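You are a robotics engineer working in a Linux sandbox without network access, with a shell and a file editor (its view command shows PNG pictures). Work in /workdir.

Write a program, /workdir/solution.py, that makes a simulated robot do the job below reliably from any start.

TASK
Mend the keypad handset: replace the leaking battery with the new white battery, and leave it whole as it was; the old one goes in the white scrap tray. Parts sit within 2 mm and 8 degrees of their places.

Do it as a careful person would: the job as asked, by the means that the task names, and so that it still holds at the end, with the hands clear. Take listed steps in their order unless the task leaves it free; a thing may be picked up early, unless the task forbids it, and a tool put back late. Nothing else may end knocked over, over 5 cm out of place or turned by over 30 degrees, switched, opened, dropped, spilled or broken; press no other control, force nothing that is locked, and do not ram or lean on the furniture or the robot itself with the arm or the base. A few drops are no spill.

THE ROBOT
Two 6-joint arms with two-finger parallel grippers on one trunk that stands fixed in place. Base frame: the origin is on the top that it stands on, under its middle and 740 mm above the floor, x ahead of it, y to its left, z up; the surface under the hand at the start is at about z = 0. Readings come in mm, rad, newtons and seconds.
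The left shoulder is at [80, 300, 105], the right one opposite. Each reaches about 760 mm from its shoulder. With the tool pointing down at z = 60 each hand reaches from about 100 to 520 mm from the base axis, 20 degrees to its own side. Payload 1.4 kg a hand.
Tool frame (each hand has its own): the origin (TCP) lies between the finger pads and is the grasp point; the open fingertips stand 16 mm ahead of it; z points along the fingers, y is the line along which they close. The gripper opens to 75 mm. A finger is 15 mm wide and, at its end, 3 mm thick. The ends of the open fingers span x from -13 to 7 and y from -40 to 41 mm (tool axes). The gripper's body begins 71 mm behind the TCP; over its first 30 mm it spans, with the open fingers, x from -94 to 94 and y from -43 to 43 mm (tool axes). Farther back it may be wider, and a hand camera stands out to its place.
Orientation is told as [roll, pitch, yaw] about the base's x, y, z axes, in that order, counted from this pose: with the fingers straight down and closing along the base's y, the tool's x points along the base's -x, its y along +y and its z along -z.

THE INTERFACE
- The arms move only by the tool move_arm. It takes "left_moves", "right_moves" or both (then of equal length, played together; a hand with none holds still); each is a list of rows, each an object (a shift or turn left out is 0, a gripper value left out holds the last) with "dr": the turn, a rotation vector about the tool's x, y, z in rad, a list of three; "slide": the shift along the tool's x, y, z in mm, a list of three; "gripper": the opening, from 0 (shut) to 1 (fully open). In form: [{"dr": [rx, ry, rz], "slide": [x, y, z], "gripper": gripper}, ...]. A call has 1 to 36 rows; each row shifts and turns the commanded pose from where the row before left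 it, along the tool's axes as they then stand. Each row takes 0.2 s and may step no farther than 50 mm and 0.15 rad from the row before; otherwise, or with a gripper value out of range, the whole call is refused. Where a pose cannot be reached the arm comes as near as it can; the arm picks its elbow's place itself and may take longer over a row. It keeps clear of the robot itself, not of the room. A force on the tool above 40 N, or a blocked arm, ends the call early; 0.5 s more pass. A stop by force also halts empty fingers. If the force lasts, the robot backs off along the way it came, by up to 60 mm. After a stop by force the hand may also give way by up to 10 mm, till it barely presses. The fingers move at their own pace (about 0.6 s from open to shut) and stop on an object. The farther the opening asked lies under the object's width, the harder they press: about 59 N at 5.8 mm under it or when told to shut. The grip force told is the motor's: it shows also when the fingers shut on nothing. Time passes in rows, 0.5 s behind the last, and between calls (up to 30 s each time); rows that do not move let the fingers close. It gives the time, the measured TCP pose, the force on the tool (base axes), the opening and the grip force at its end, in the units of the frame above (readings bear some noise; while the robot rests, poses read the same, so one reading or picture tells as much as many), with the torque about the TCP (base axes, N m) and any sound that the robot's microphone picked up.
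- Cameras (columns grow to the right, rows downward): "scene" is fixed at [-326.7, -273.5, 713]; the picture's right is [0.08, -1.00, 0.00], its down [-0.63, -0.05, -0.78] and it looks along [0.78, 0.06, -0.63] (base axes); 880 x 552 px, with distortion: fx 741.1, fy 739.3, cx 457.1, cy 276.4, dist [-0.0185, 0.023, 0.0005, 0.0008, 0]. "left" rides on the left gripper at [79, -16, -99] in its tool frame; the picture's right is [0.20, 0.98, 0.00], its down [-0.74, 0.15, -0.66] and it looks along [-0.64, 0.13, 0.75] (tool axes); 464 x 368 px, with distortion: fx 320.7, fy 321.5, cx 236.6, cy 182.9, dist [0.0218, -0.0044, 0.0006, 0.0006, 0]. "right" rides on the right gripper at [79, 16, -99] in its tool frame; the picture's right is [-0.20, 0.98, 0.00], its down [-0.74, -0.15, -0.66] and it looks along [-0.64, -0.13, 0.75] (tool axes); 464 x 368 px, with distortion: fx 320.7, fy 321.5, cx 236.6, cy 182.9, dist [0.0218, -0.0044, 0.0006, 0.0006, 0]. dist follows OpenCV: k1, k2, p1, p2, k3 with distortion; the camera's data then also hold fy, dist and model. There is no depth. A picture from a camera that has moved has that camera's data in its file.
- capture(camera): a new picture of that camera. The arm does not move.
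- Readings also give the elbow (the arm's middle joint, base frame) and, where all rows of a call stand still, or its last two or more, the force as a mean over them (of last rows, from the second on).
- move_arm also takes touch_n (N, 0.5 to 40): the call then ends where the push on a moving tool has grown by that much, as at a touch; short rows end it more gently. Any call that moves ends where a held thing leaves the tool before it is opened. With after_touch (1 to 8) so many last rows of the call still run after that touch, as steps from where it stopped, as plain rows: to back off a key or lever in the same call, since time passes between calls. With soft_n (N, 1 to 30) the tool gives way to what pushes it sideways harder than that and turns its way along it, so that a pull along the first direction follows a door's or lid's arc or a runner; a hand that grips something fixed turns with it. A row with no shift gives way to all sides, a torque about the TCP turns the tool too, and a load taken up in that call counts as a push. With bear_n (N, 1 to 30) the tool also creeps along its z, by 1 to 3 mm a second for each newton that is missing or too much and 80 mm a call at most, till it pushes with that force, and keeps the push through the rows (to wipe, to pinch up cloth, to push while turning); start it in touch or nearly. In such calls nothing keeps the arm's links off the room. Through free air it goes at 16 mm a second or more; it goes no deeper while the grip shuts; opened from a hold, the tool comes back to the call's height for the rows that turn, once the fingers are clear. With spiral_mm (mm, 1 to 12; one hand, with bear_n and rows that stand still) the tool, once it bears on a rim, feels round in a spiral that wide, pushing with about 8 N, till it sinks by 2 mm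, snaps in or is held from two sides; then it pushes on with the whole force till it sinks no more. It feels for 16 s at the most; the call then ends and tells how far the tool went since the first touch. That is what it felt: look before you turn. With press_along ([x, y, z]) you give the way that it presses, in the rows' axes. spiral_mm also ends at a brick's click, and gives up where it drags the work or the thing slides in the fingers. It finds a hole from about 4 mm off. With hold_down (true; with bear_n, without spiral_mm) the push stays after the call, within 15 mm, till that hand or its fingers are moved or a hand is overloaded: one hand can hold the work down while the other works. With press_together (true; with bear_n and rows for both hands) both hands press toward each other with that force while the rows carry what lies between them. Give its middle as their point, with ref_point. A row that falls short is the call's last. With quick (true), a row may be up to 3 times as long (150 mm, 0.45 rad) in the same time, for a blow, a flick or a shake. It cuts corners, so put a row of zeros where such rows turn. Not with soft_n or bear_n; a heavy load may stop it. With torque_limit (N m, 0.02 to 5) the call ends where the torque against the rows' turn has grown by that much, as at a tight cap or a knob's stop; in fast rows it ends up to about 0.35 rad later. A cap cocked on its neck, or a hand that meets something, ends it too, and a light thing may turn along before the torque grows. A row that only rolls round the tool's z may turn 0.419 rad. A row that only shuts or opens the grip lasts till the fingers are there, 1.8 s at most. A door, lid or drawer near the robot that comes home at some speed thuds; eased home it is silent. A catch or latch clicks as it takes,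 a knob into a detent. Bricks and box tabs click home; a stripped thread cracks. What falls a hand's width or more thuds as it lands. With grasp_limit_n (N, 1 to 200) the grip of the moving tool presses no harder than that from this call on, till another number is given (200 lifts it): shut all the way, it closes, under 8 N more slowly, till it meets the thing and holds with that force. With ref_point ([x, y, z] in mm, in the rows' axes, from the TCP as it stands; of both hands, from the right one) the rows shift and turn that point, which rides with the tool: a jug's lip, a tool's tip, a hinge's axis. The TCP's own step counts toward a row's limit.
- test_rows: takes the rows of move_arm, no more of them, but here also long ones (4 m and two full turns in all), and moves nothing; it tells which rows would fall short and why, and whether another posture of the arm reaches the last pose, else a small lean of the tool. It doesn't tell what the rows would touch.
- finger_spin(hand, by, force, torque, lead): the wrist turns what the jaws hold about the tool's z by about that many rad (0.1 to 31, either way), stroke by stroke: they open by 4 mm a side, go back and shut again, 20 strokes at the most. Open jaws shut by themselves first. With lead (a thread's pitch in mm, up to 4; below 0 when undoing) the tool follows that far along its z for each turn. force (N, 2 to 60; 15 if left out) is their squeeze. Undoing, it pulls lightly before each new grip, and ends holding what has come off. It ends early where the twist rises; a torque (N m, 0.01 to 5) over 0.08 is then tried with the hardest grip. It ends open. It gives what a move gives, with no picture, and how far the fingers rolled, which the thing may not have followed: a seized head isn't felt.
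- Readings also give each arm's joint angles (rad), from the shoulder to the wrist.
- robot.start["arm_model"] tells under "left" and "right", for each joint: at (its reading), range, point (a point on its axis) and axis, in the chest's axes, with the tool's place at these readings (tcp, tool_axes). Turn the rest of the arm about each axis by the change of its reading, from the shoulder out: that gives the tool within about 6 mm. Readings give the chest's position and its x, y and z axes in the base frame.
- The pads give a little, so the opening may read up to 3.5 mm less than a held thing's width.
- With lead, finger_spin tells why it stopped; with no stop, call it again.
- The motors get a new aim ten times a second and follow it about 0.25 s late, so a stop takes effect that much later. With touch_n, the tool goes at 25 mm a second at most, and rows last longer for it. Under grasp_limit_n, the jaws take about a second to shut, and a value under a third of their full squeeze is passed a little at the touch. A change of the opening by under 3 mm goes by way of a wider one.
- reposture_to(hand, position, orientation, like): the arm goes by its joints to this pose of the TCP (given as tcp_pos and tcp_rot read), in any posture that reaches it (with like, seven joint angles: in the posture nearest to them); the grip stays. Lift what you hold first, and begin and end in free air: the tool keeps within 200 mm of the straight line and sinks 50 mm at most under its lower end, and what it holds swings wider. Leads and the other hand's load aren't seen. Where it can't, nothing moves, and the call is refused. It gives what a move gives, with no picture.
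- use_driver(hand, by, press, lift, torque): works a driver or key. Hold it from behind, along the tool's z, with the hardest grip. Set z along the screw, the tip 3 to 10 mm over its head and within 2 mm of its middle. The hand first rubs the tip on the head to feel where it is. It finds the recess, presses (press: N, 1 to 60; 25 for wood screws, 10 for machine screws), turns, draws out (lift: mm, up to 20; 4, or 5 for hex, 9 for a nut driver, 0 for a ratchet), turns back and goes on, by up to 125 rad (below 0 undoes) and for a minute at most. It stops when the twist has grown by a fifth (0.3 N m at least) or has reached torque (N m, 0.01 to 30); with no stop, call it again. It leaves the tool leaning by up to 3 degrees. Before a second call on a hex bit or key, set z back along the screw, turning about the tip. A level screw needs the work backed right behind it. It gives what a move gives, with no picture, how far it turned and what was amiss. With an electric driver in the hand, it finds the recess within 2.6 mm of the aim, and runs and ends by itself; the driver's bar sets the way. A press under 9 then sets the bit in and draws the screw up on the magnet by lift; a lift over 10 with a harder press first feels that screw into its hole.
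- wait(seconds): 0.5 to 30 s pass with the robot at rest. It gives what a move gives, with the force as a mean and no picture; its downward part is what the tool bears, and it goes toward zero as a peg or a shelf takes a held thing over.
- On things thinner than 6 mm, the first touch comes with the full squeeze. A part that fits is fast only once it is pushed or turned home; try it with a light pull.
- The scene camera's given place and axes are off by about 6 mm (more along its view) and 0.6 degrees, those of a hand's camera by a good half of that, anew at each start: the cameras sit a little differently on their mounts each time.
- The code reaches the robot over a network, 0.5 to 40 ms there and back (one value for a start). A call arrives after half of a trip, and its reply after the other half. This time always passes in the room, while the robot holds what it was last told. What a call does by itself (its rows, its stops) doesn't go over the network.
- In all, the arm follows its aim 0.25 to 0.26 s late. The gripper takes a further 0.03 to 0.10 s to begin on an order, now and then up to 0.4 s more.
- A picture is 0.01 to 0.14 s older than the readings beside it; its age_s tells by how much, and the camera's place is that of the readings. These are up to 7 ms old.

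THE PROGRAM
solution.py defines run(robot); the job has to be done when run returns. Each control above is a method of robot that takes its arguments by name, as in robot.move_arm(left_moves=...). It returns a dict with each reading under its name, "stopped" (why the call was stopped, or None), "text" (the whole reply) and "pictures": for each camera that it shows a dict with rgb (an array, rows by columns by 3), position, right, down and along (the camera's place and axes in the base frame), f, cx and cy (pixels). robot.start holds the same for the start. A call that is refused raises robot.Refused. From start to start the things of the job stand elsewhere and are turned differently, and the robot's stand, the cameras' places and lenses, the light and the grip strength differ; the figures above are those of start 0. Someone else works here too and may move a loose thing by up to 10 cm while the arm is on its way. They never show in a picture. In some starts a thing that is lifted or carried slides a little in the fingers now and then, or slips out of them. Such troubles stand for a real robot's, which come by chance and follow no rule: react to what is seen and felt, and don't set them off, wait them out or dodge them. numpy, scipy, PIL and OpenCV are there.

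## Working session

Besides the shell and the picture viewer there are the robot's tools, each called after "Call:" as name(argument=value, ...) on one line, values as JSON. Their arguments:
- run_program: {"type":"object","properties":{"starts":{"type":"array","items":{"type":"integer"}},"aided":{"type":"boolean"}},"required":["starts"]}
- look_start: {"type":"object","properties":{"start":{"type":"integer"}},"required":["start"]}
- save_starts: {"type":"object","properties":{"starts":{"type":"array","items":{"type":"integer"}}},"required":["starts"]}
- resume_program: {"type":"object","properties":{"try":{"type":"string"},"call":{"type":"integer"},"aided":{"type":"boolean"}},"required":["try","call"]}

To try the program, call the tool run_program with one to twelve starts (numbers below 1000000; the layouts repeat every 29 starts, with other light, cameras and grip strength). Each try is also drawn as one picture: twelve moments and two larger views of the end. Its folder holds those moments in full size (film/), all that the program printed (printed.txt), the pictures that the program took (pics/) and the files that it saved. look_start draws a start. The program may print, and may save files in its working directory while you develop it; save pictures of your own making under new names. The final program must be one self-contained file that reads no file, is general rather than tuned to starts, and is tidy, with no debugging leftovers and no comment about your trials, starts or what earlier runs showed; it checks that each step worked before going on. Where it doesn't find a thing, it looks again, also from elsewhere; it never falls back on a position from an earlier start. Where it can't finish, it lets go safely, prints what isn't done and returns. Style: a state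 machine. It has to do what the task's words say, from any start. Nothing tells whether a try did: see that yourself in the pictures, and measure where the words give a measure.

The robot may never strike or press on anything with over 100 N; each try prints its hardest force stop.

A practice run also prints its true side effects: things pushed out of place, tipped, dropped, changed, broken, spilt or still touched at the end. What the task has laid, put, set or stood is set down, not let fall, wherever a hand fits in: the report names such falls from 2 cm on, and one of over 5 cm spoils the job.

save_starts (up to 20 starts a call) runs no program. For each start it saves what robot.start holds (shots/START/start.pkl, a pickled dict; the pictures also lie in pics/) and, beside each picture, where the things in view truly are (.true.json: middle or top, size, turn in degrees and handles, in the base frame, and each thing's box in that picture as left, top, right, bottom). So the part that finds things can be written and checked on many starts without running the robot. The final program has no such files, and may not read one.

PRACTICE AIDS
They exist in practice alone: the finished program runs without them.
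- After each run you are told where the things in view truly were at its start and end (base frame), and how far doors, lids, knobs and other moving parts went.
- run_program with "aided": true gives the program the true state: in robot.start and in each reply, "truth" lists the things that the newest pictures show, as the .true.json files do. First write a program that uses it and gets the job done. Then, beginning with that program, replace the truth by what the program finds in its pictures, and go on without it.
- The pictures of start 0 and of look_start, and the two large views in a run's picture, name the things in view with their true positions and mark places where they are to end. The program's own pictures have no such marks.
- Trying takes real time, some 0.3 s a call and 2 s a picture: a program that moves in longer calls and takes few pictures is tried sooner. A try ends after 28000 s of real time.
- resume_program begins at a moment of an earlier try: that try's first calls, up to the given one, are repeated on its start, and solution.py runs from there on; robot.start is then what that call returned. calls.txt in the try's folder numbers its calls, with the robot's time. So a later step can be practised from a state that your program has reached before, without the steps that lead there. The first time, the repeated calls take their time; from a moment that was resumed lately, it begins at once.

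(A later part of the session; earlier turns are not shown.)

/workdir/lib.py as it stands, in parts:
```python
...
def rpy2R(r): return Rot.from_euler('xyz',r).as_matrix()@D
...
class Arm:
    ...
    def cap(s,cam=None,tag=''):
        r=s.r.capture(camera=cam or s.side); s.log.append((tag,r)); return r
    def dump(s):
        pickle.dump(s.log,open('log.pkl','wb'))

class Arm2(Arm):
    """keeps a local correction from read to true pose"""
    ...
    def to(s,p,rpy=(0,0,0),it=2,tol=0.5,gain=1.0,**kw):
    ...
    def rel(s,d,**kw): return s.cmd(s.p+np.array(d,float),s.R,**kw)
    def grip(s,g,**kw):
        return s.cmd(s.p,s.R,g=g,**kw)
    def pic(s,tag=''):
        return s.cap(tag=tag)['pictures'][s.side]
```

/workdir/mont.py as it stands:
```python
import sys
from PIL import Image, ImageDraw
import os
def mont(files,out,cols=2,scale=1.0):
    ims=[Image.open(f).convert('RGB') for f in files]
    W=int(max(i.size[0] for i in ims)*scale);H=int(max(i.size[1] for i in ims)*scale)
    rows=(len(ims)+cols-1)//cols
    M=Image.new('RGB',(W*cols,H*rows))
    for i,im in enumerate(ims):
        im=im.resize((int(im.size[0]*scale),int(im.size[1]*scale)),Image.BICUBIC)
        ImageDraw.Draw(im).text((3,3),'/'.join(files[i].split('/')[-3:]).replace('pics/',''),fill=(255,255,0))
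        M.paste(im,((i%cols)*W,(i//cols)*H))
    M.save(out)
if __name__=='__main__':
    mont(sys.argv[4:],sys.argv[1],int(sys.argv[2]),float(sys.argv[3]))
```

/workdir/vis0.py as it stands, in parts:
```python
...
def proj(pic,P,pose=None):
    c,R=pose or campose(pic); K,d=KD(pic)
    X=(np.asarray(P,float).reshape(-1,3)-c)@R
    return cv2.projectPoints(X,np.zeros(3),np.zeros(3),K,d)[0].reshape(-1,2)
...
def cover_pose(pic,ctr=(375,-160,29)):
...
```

```bash
cd /workdir && R=$(ls -d runs/* | tail -1); echo $R; head -14 $R/printed.txt; python3 mont.py v/m.png 3 1.4 $(ls $R/pics/*right.png | tail -9)
```

```text
runs/012_start2
at [('yellow s', [374.0, -160.0, 25.0], 1.0, 0), ('keypad h', [360.0, -160.0, 19.0], 1.0, 0)]
 t 58.2 cmd [ 380.4 -153.8   34. ] pos [371.3, -156.4, 34.4] [0.043, -0.033, 0.014] F [-0.5, -0.1, 0.4] T [-0.02, 0.02, -0.02] gap 41.0 58.2
grip [('yellow s', [374.0, -160.0, 25.0], 0.0, 1), ('keypad h', [360.0, -160.0, 19.0], 0.0, 1)]
 t 59.0 cmd [ 380.4 -153.8   34. ] pos [370.4, -155.2, 34.4] [0.044, -0.03, 0.044] F [-2.2, -1.5, -0.4] T [0.01, -0.12, -0.82] gap 41.0 58.0
 t 59.7 cmd [ 380.4 -153.8   37. ] pos [370.0, -155.3, 34.6] [0.044, -0.028, 0.044] F [-4.1, -0.8, -1.2] T [0.02, -0.08, -0.74] gap 41.0 58.0
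   >> heard: pop
 t 60.4 cmd [ 380.4 -153.8   40. ] pos [372.2, -157.1, 38.4] [0.043, -0.033, 0.099] F [-2.7, -0.1, -1.4] T [0.05, 0.0, -0.05] gap 41.0 58.3
 t 61.1 cmd [ 380.4 -153.8   40. ] pos [373.0, -155.7, 38.4] [0.04, -0.035, 0.028] F [1.4, 0.8, 0.0] T [0.04, 0.05, 0.06] gap 41.0 57.6
lift [('yellow s', [376.0, -160.0, 29.0], 1.0, 1), ('keypad h', [360.0, -160.0, 19.0], 0.0, 0)]
lift [('yellow s', [375.0, -160.0, 50.0], 1.0, 1), ('leaking ', [374.0, -161.0, 20.0], 0.0, 0), ('keypad h', [360.0, -160.0, 19.0], 0.0, 0)]
over [('yellow s', [220.0, -167.0, 54.0], 0.0, 1), ('leaking ', [374.0, -161.0, 20.0], 0.0, 0), ('keypad h', [360.0, -160.0, 19.0], 0.0, 0)]
low [('yellow s', [222.0, -166.0, 21.0], 0.0, 1), ('leaking ', [374.0, -161.0, 20.0], 0.0, 0), ('keypad h', [360.0, -160.0, 19.0], 0.0, 0)]
 t 67.7 cmd [ 229.1 -152.7   29.5] pos [219.0, -157.1, 30.1] [0.037, -0.035, 0.013] F [-1.3, -0.9, 0.3] T [0.0, 0.06, -0.03] gap 41.0 57.7
 t 68.4 cmd [ 229.1 -152.7   25.5] pos [220.9, -155.3, 28.8] [0.04, -0.042, 0.014] F [0.6, 0.3, 1.2] T [-0.04, 0.05, 0.03] gap 41.0 57.8
```

View /workdir/v/m.png

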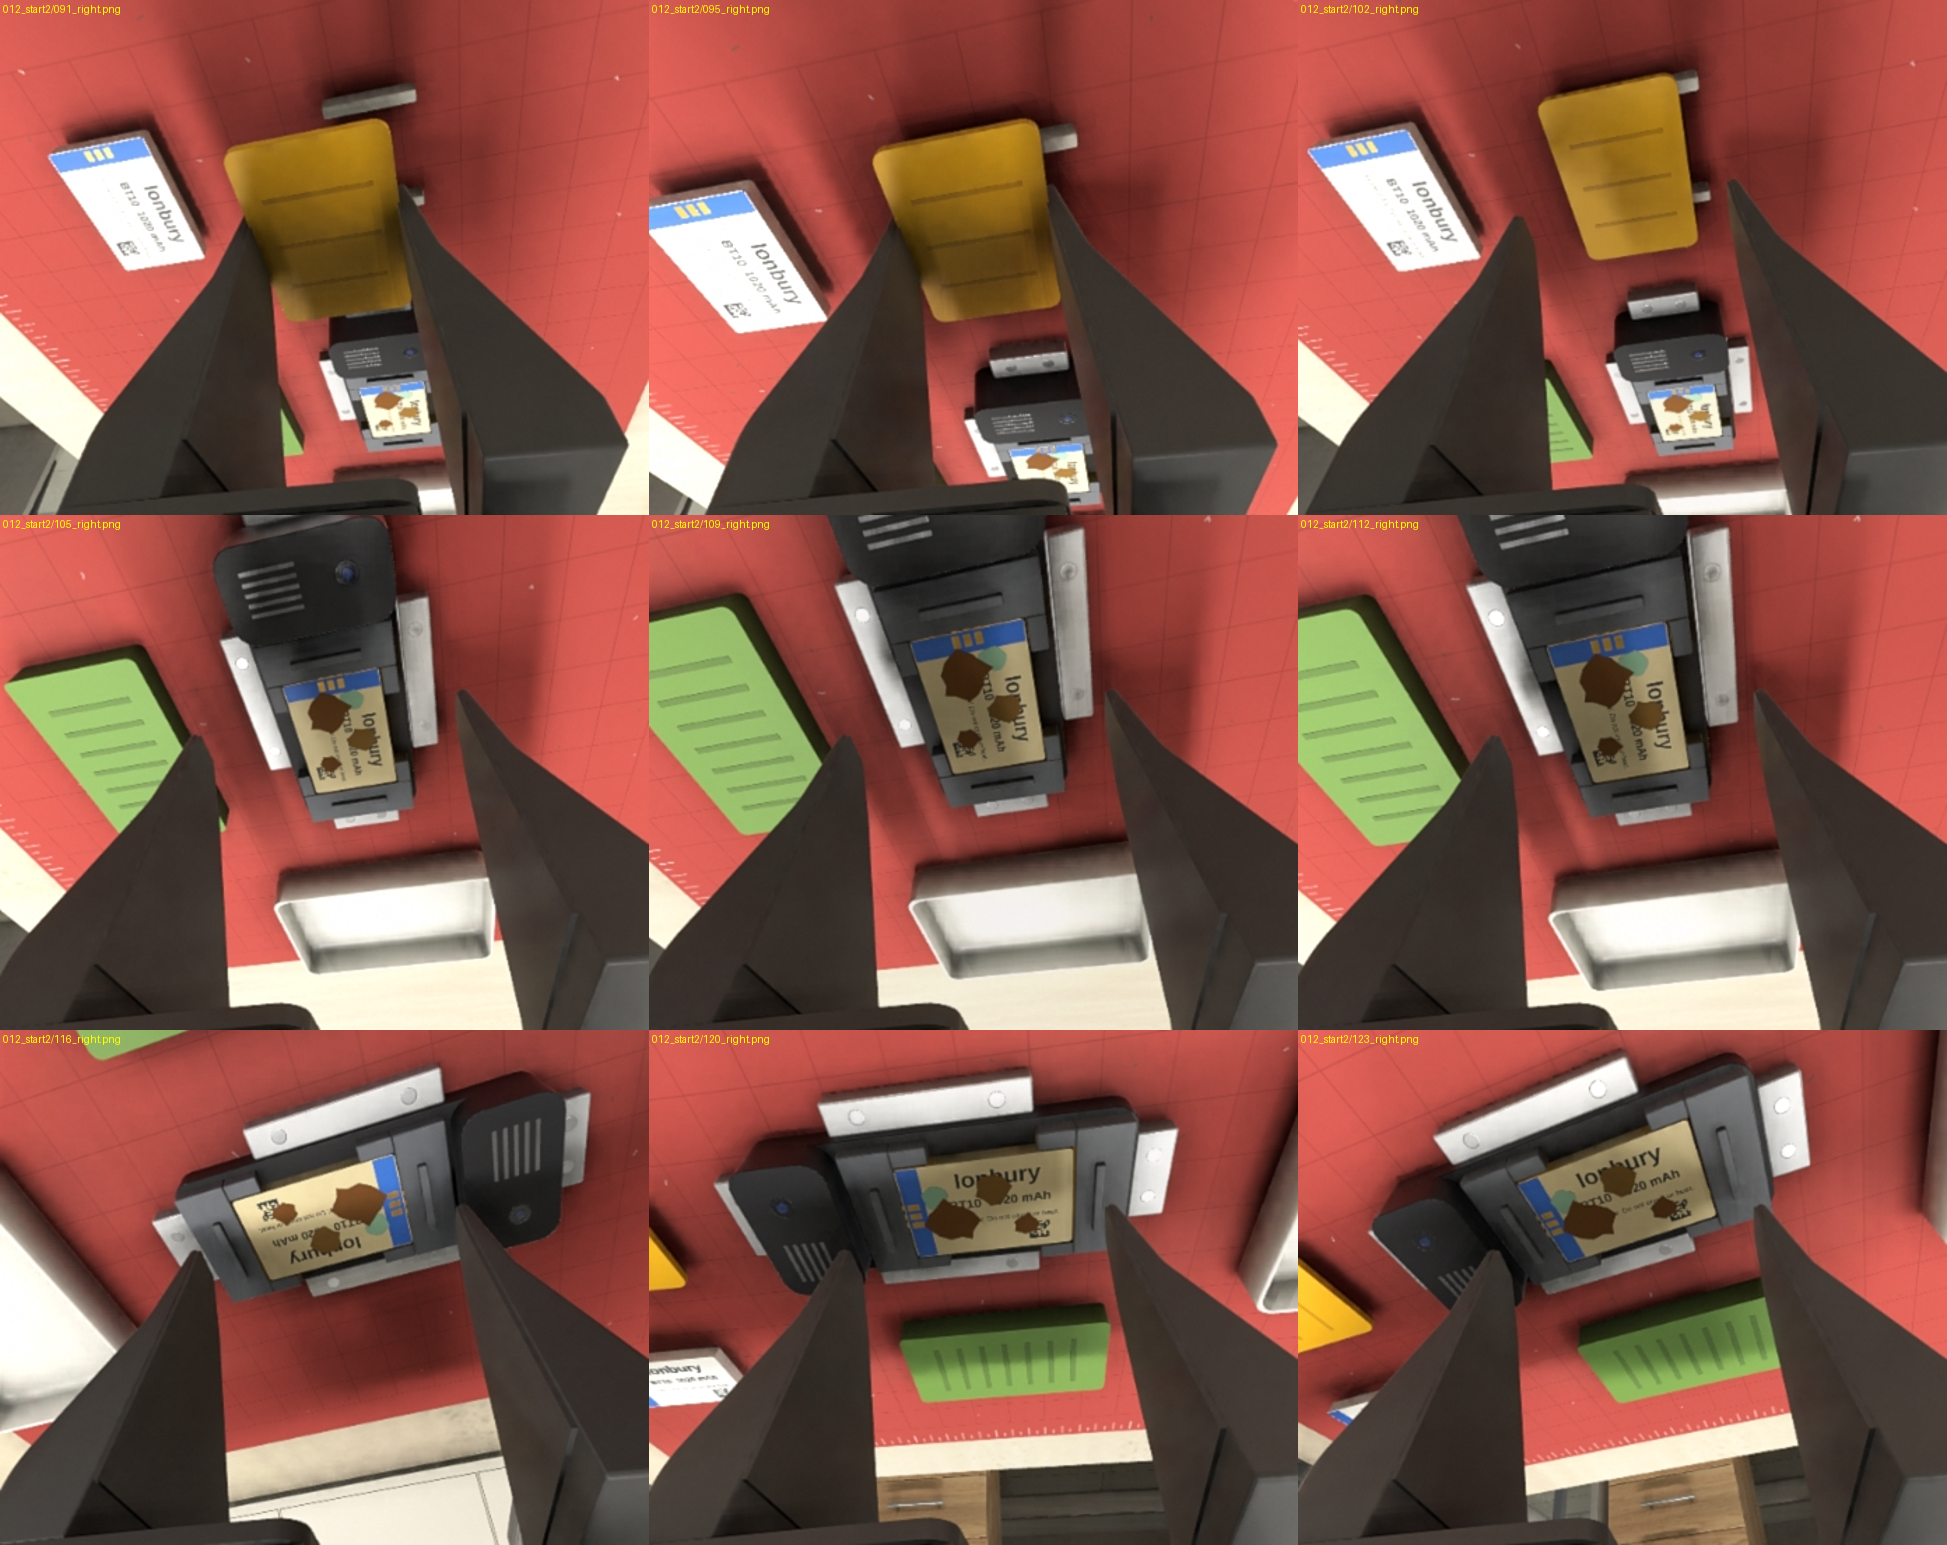

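```bash
cd /workdir && tail -3 runs/012_start2/calls.txt; cat > solution.py <<'EOF'
import sys,os
sys.path.insert(0,'/workdir')
from lib import *
from vis0 import *
def tr(a,tag):
    r=a.cap('right'); print(tag,[(t['name'][:8],t['centre'],t['yaw'],t['tilt']) for t in r['truth'] if t['name'][:5] in('keypa','leaki') and 'yaw' in t]); return r
def run(robot):
    a=Arm2(robot); a.quiet=True
    a.d=np.array([3.4,-3,-5.4]); a.E=Rot.from_rotvec(np.radians([2,2,.8])).as_matrix()
    a.to([374,-160,50],it=3,g=0.62)
    a.to([374,-160,28],it=3); tr(a,'at')
    a.quiet=False
    a.grip(0.0,grasp_limit_n=30); tr(a,'grip')
    for i in range(4): a.rel([0,0,4]); 
    r=tr(a,'lift')
    if [t for t in r['truth'] if t['name'][:5]=='keypa'][0]['centre'][2]>20: return
    a.quiet=True
    a.rel([0,0,30]); tr(a,'lift')
    a.to([510,-160,60],it=1); tr(a,'over'); a.to([510,-160,28],it=2); tr(a,'low')
    a.quiet=False
    for i in range(3): a.rel([0,0,-4])
    a.grip(0.6,pad=2); a.rel([0,0,40]); tr(a,'down')
    a.quiet=True
    for p,r in (([350,-160,62],[0,0,0]),([375,-160,50],[0,0,0]),([365,-160,42],[0,0,0]),([375,-160,52],[0,0,1.5]),([375,-160,52],[0,0,-1.5])):
        a.to(p,r,it=1,g=1.0); r=tr(a,'look')
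    a.to([375,-160,52],it=0)
    a.dump()
EOF
```

```text
106 88.4 s move_arm
107 88.4 s capture
108 91.9 s move_arm
```

Call:
resume_program(try="012_start2", call=108, aided=true)

```text
start 2: the program ran to its end; ended at 131 s after 46 calls; force stops 0; side effects: none; picture: runs/013_start2/film.png
truly, at the start (base frame, mm): new white battery middle [220.0, -240.0, 19.0], turned 0.0 degrees; green battery cover middle [375.0, -160.0, 23.0], turned 0.0 degrees; scrap top [510.0, -160.0, 13.0], turned 0.0 degrees; battery change leaflet middle [404.0, 148.0, 133.0], turned 0.0 degrees; red work board middle [360.0, -180.0, 8.0], turned 0.0 degrees; keypad handset middle [360.0, -160.0, 19.0], turned 0.0 degrees; white scrap tray middle [510.0, -160.0, 19.0], turned 0.0 degrees; yellow polishing cloth middle [789.0, 108.0, 16.0]
truly, at the end (base frame, mm): new white battery middle [220.0, -240.0, 19.0], turned 0.0 degrees; yellow sealing lid middle [226.0, -162.0, 18.0], turned 0.0 degrees; green battery cover middle [373.0, -249.0, 15.0], turned 0.0 degrees; leaking battery middle [482.0, -164.0, 16.0], turned -1.0 degrees; scrap top [488.0, -163.0, 13.0], turned -1.0 degrees; keypad handset middle [360.0, -160.0, 19.0], turned 0.0 degrees; red work board middle [360.0, -180.0, 8.0], turned 0.0 degrees; white scrap tray middle [488.0, -163.0, 19.0], turned -1.0 degrees; battery change leaflet middle [404.0, 148.0, 133.0], turned 0.0 degrees; yellow polishing cloth middle [789.0, 108.0, 16.0]
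aking ', [373.0, -161.0, 51.0], 0.0, 2), ('keypad h', [360.0, -160.0, 19.0], 0.0, 0)]
   !! None ['right hand out of reach, approached as far as the arm can: row 6 (row 6: joint 4 at its end (1 is at the shoulder); short by 13.0 mm and 0.0 rad)']
   >> right hand out of reach, approached as far as the arm can: row 6 (row 6: joint 4 at its end (1 is at the shoulder); short by 13.0 mm and 0.0 rad)
   !! None ['right hand out of reach, approached as far as the arm can: row 1 (row 1: joint 4 at its end (1 is at the shoulder); short by 10.0 mm and 0.087 rad)']
   >> right hand out of reach, approached as far as the arm can: row 1 (row 1: joint 4 at its end (1 is at the shoulder); short by 10.0 mm and 0.087 rad)
over [('leaking ', [508.0, -150.0, 42.0], 0.0, 3), ('keypad h', [360.0, -160.0, 19.0], 0.0, 0)]
low [('leaking ', [508.0, -160.0, 16.0], 0.0, 1), ('keypad h', [360.0, -160.0, 19.0], 0.0, 0)]
 t 107.4 cmd [ 504.2 -157.6   22.1] pos [506.0, -157.9, 30.8] [0.037, -0.033, 0.012] F [2.2, 1.0, 2.6] T [-0.04, -0.38, 0.0] gap 33.0 28.1
 t 108.1 cmd [ 504.2 -157.6   18.1] pos [501.0, -159.3, 30.3] [0.03, -0.015, 0.012] F [-12.2, -2.4, -1.2] T [0.06, -0.41, 0.0] gap 33.0 28.6
 t 108.8 cmd [ 504.2 -157.6   14.1] pos [501.4, -159.3, 30.1] [0.031, -0.016, 0.012] F [5.8, 2.1, 5.7] T [-0.08, -0.16, 0.02] gap 33.0 28.3
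 t 110.1 cmd [ 504.2 -157.6   14.1] pos [500.2, -157.3, 30.2] [0.045, -0.01, 0.012] F [4.4, 2.1, 3.3] T [-0.04, -0.15, 0.01] gap 45.1 0.0
   !! None ['right hand out of reach, approached as far as the arm can: row 1 (row 1: joint 4 at its end (1 is at the shoulder); short by 10.0 mm and 0.0 rad)']
   >> right hand out of reach, approached as far as the arm can: row 1 (row 1: joint 4 at its end (1 is at the shoulder); short by 10.0 mm and 0.0 rad)
 t 110.8 cmd [ 506.8 -156.    31.5] pos [506.8, -156.0, 31.5] [0.049, -0.037, 0.012] F [-2.9, -0.5, -2.0] T [0.16, -0.29, 0.05] gap 45.1 0.1
down [('leaking ', [504.0, -162.0, 16.0], 0.0, 0), ('keypad h', [360.0, -160.0, 19.0], 0.0, 0)]
look [('leaking ', [482.0, -164.0, 16.0], -1.0, 0), ('keypad h', [360.0, -160.0, 19.0], 0.0, 0)]
look [('leaking ', [482.0, -164.0, 16.0], -1.0, 0), ('keypad h', [360.0, -160.0, 19.0], 0.0, 0)]
look [('leaking ', [482.0, -164.0, 16.0], -1.0, 0), ('keypad h', [360.0, -160.0, 19.0], 0.0, 0)]
look [('leaking ', [482.0, -164.0, 16.0], -1.0, 0), ('keypad h', [360.0, -160.0, 19.0], 0.0, 0)]
look [('leaking ', [482.0, -164.0, 16.0], -1.0, 0), ('keypad h', [360.0, -160.0, 19.0], 0.0, 0)]
```

```bash
cd /workdir && R=$(ls -d runs/* | tail -1); echo $R; head -10 $R/printed.txt; python3 mont.py v/m.png 3 1.3 $(ls $R/pics/*right.png | tail -6)
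```

```text
runs/013_start2
at [('leaking ', [374.0, -161.0, 20.0], 0.0, 0), ('keypad h', [360.0, -160.0, 19.0], 0.0, 0)]
 t 98.2 cmd [ 371.1 -158.3   28.3] pos [370.5, -156.9, 33.6] [0.042, -0.037, 0.014] F [-5.3, -0.7, 2.3] T [-0.07, -0.1, 0.03] gap 33.0 28.5
grip [('leaking ', [374.0, -161.0, 20.0], 0.0, 1), ('keypad h', [360.0, -160.0, 19.0], 0.0, 0)]
 t 98.9 cmd [ 371.1 -158.3   32.3] pos [369.9, -156.8, 34.1] [0.04, -0.036, 0.014] F [-3.3, -1.3, 0.4] T [-0.04, -0.13, 0.02] gap 33.0 27.6
 t 99.6 cmd [ 371.1 -158.3   36.3] pos [369.7, -157.0, 36.3] [0.038, -0.033, 0.014] F [-2.8, -2.1, -1.6] T [0.0, -0.06, -0.01] gap 33.0 28.4
 t 100.3 cmd [ 371.1 -158.3   40.3] pos [369.7, -157.0, 38.5] [0.038, -0.031, 0.014] F [-3.1, -0.7, -0.9] T [0.0, -0.08, 0.01] gap 33.0 28.6
 t 101.0 cmd [ 371.1 -158.3   44.3] pos [369.2, -157.9, 41.8] [0.036, -0.024, 0.012] F [0.1, 0.3, -1.1] T [0.02, -0.07, 0.0] gap 33.0 28.2
lift [('leaking ', [373.0, -161.0, 27.0], 0.0, 1), ('keypad h', [360.0, -160.0, 19.0], 0.0, 0)]
lift [('leaking ', [373.0, -161.0, 51.0], 0.0, 2), ('keypad h', [360.0, -160.0, 19.0], 0.0, 0)]
   !! None ['right hand out of reach, approached as far as the arm can: row 6 (row 6: joint 4 at its end (1 is at the shoulder); short by 13.0 mm and 0.0 rad)']
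```

View /workdir/v/m.png

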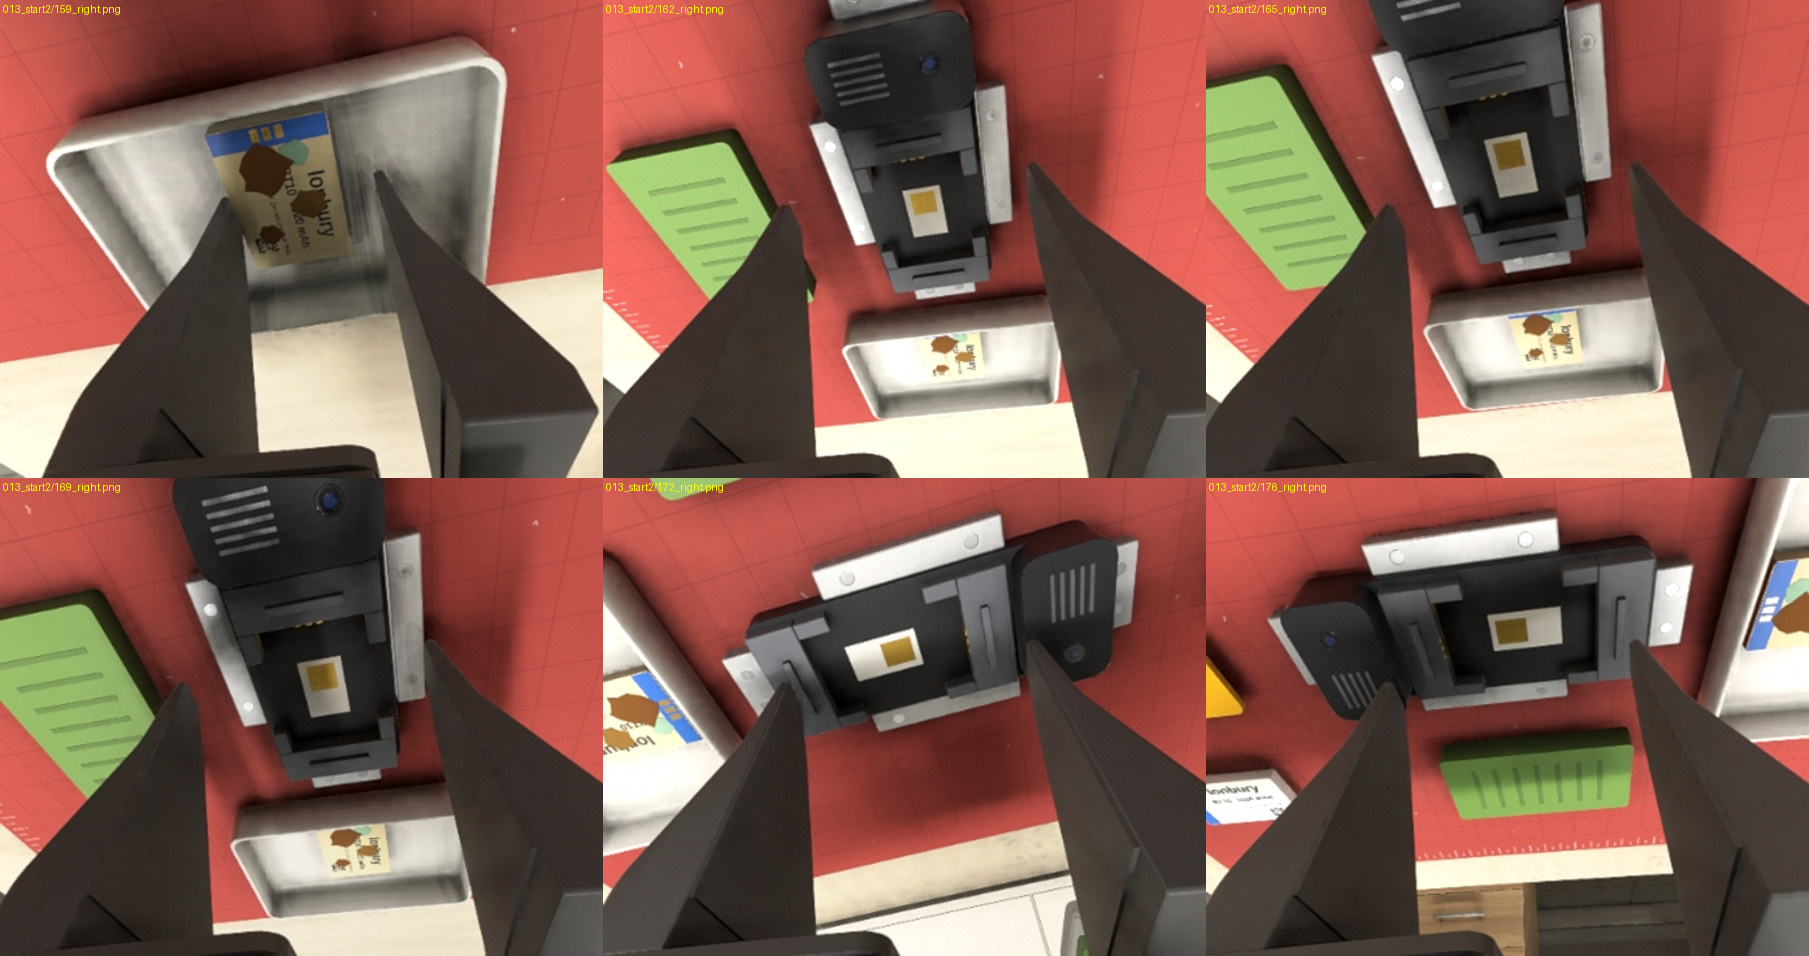

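```bash
cd /workdir && python3 - <<'EOF'
import pickle, numpy as np
from PIL import Image
from mont import mont
np.set_printoptions(precision=3,suppress=True,linewidth=200)
for s in range(0,40,3):
    d=pickle.load(open(f'shots/{s}/start.pkl','rb')); p=d['pictures']['right']; q=d['pictures']['scene']
    print(s,d['chest position'],d['right_tcp_pos'],d['right_tcp_rot'],p['rgb'].shape,p['f'],p['cx'],p['cy'],p['dist'][:2],'|',q['position'],q['f'],q['rgb'].shape)
mont([f'shots/{s}/pics/000_right.png' for s in range(3,19)],'v/m.png',4,1.0)
EOF
```

```text
0 [0.1, -0.1, 105.0] [395.9, -295.0, 123.8] [0.012, 0.029, -0.003] (368, 464, 3) 320.7 236.6 182.9 [ 0.022 -0.004] | [-326.7 -273.5  713. ] 741.1 (552, 880, 3)
3 [-0.1, -0.1, 104.9] [394.3, -294.5, 128.4] [0.012, 0.03, 0.0] (368, 464, 3) 320.7 236.6 182.9 [ 0.022 -0.004] | [-335.4 -237.6  704.2] 741.1 (552, 880, 3)
6 [0.1, -0.1, 104.9] [397.7, -295.0, 125.0] [0.011, 0.009, -0.002] (368, 464, 3) 320.7 236.6 182.9 [ 0.022 -0.004] | [-215.9 -278.9  819.5] 741.1 (552, 880, 3)
9 [0.0, 0.1, 105.2] [394.5, -295.6, 128.0] [0.007, 0.031, -0.005] (368, 464, 3) 320.7 236.6 182.9 [ 0.022 -0.004] | [-311.9 -293.1  709.4] 741.1 (552, 880, 3)
12 [-0.1, -0.0, 105.1] [398.8, -295.3, 121.0] [0.008, 0.019, -0.001] (368, 464, 3) 320.7 236.6 182.9 [ 0.022 -0.004] | [1079.8 -569.9  359.6] 741.1 (552, 880, 3)
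15 [0.1, 0.1, 105.0] [398.2, -294.9, 121.6] [0.008, 0.023, -0.002] (368, 464, 3) 320.7 236.6 182.9 [ 0.022 -0.004] | [ 2127.8 -1707.1  1495.8] 741.1 (552, 880, 3)
18 [0.1, -0.1, 105.0] [398.2, -294.4, 120.0] [0.014, 0.021, 0.003] (368, 464, 3) 320.7 236.6 182.9 [ 0.022 -0.004] | [ 979.4 -308.3  766.5] 741.1 (552, 880, 3)
21 [0.1, 0.1, 105.0] [398.2, -294.8, 121.0] [0.01, 0.021, -0.001] (368, 464, 3) 320.7 236.6 182.9 [ 0.022 -0.004] | [ 607.9 -323.2  984.5] 741.1 (552, 880, 3)
24 [0.0, 0.1, 105.1] [398.6, -294.6, 120.5] [0.012, 0.021, -0.002] (368, 464, 3) 320.7 236.6 182.9 [ 0.022 -0.004] | [-339.4 -363.7  618.1] 741.1 (552, 880, 3)
27 [-0.2, 0.2, 104.9] [397.8, -294.2, 121.0] [0.012, 0.023, -0.004] (368, 464, 3) 320.7 236.6 182.9 [ 0.022 -0.004] | [ 895.9 -298.6  846.6] 741.1 (552, 880, 3)
30 [0.1, 0.1, 105.1] [398.2, -294.4, 121.1] [0.012, 0.023, -0.002] (368, 464, 3) 320.7 236.6 182.9 [ 0.022 -0.004] | [1280.4 -662.3 1379.5] 741.1 (552, 880, 3)
33 [-0.0, 0.2, 104.9] [400.2, -295.3, 119.9] [0.009, 0.014, -0.003] (368, 464, 3) 320.7 236.6 182.9 [ 0.022 -0.004] | [1105.5 -524.1  332.3] 741.1 (552, 880, 3)
36 [0.1, -0.1, 105.1] [398.6, -294.6, 122.4] [0.01, 0.01, 0.0] (368, 464, 3) 320.7 236.6 182.9 [ 0.022 -0.004] | [ 1559.2 -1128.9   620.5] 741.1 (552, 880, 3)
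39 [0.0, -0.1, 105.0] [394.9, -295.0, 125.4] [0.011, 0.033, -0.007] (368, 464, 3) 320.7 236.6 182.9 [ 0.022 -0.004] | [1088.8 -601.7 1013.4] 741.1 (552, 880, 3)
```

View /workdir/v/m.png

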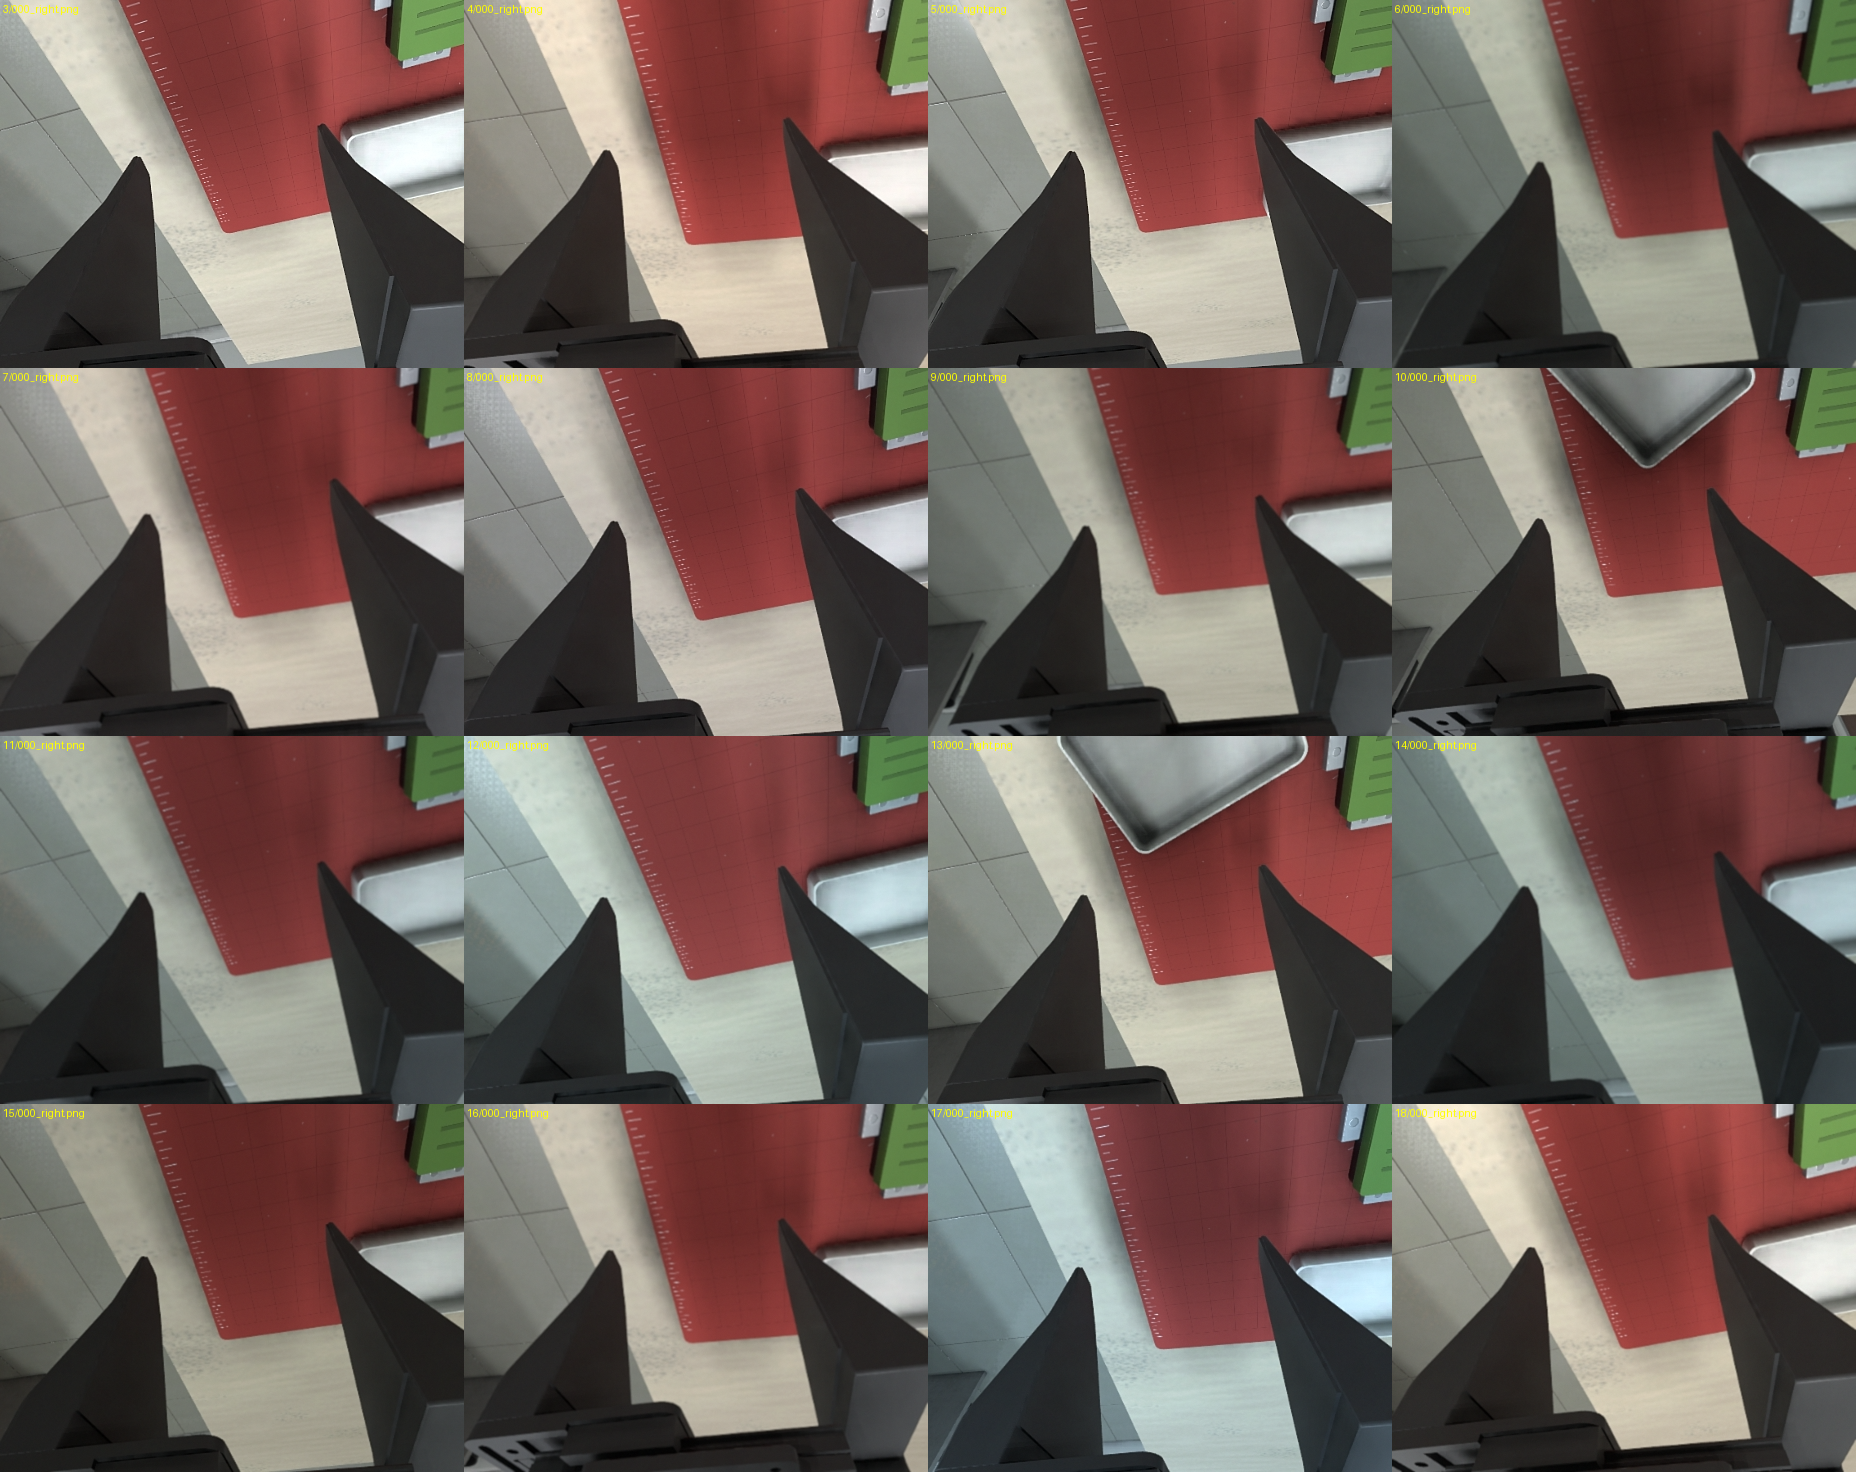

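```bash
cd /workdir && cat > dev.py <<'EOF'
import pickle, numpy as np, cv2
from vis0 import *
from lib import rpy2R, R2rpy
np.set_printoptions(precision=3,suppress=True,linewidth=200)
def load(run):
    out=[];last=None
    for tag,r in pickle.load(open(f'runs/{run}/log.pkl','rb')):
        if 'right_tcp_pos' in r: last=r
        elif 'right' in r['pictures']:
            out.append(dict(pic=r['pictures']['right'],p=np.array(last['right_tcp_pos']),R=rpy2R(last['right_tcp_rot']),gap=last['right_finger_gap'],truth=r.get('truth'),q=last['right_joint angles']))
    return out
def rectify(pic,pose,z,x0,x1,y0,y1,s=5,gain=1.0,ticks=10):
    X,Y=np.meshgrid(np.arange(x0,x1,1/s),np.arange(y1,y0,-1/s))
    uv=proj(pic,np.c_[X.ravel(),Y.ravel(),np.full(X.size,z)],pose).reshape(*X.shape,2).astype(np.float32)
    im=cv2.remap(pic['rgb'],uv[...,0],uv[...,1],cv2.INTER_CUBIC)
    im=(255*np.clip(im/255.,0,1)**(1/gain)).astype(np.uint8)
    if ticks:
      for x in range(int(np.ceil(x0/ticks))*ticks,int(x1),ticks):
        for y in range(int(np.ceil(y0/ticks))*ticks,int(y1),ticks):
            cv2.circle(im,(int(round((x-x0)*s)),int(round((y1-y)*s))),1,(0,255,255),-1)
        cv2.putText(im,str(x),(int((x-x0)*s)-10,10),0,0.33,(255,255,255))
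      for y in range(int(np.ceil(y0/ticks))*ticks,int(y1),ticks): cv2.putText(im,str(y),(0,int((y1-y)*s)+3),0,0.33,(255,255,255))
    return im
def save(f,im): cv2.imwrite(f,im[...,::-1])
EOF
python3 - <<'EOF'
from dev import *
L=load('004_start2')
v=L[1]; pose=cover_pose(v['pic'],(374.5,-160,29))[0]
ims=[rectify(v['pic'],pose,z,280,440,-220,-100,s=5,gain=1.3) for z in (9,16,29)]
g=rectify(v['pic'],pose,9,280,440,-220,-100,s=5,ticks=0)[...,0].astype(np.float32)
g=np.clip(128+14*(cv2.GaussianBlur(g,(0,0),1.5)-cv2.GaussianBlur(g,(0,0),6)),0,255).astype(np.uint8)
save('v/m.png',np.vstack([np.hstack([np.dstack([g]*3),ims[0]]),np.hstack(ims[1:])]))
EOF
```

```text
(no output)
```

View /workdir/v/m.png

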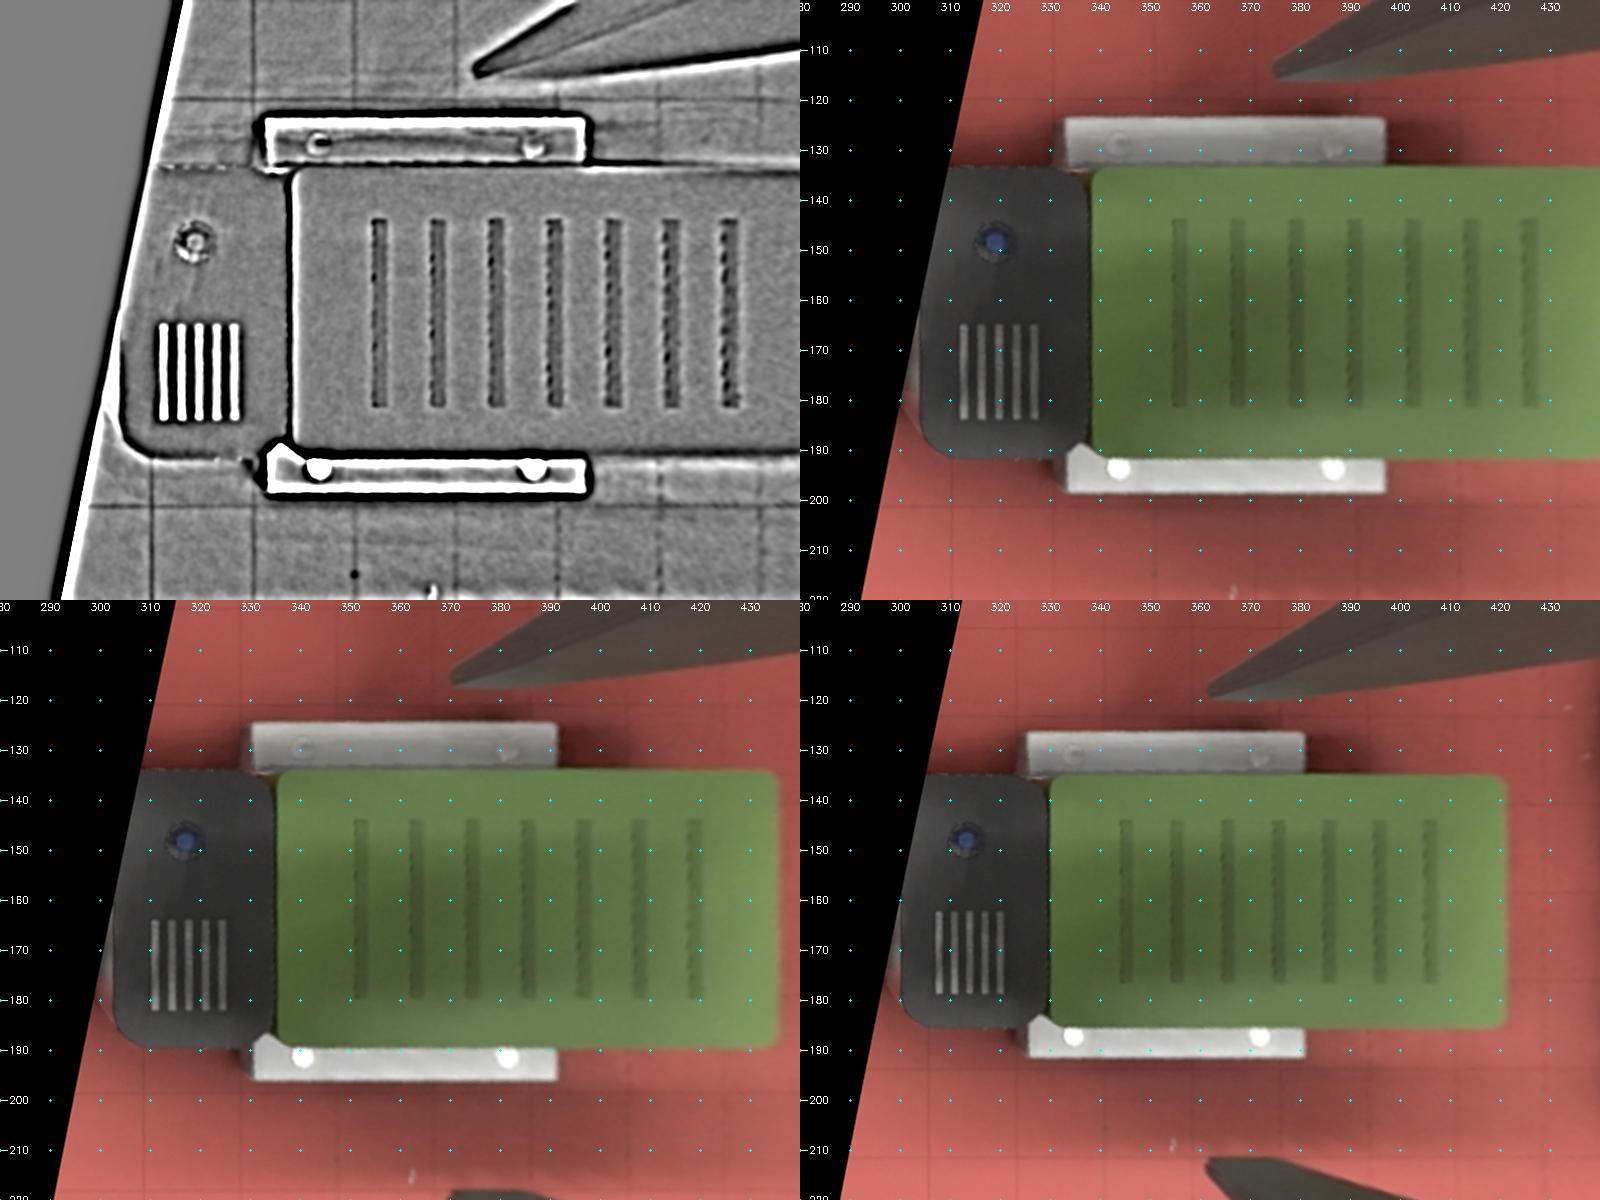

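```bash
cd /workdir && python3 - <<'EOF'
from dev import *
L=load('004_start2'); M=load('003_start0')
def crop(v,x,y,w=60,s=7): 
    im=v['pic']['rgb'][y-w//4:y+3*w//4,x-w//2:x+w//2]; im=(255*(im/255.)**0.65).astype(np.uint8); return cv2.resize(im,None,fx=s,fy=s,interpolation=cv2.INTER_CUBIC)
a=[crop(L[0],142,158),crop(L[0],332,125),crop(M[3],244,128),crop(M[0],342,110)]
save('v/m.png',np.hstack(a))
v=L[1]['pic']['rgb']
print(v[120,150:176].T); print(v[120,270:300].T)
EOF
```

```text
[[118 116 115 114 113 112 110 109 106 103  98  95  89  83  83  82  78  75 118 185 200 199 190 183 181 178]
 [ 50  50  50  50  50  50  49  48  47  45  43  42  39  35  36  36  36  43 100 178 199 199 190 183 181 179]
 [ 47  46  46  45  44  44  44  43  42  41  38  37  34  31  33  34  33  39  96 174 195 195 186 179 177 174]]
[[ 79  80  78  79  77  77  79  79  78  79  78  77  75  76  76  74  77  78  79  80  80  81  79  71  74  90 100 103 104 105]
 [101 102 100 100  99  99 101 101 101 102 101  99  98  98  98  97 100 100 101 101 101 102  95  80  77  90 100 102 103 103]
 [ 55  55  52  53  52  52  53  53  53  54  53  51  50  50  51  50  53  53  53  54  54  57  61  61  69  87  97  98  99 100]]
```

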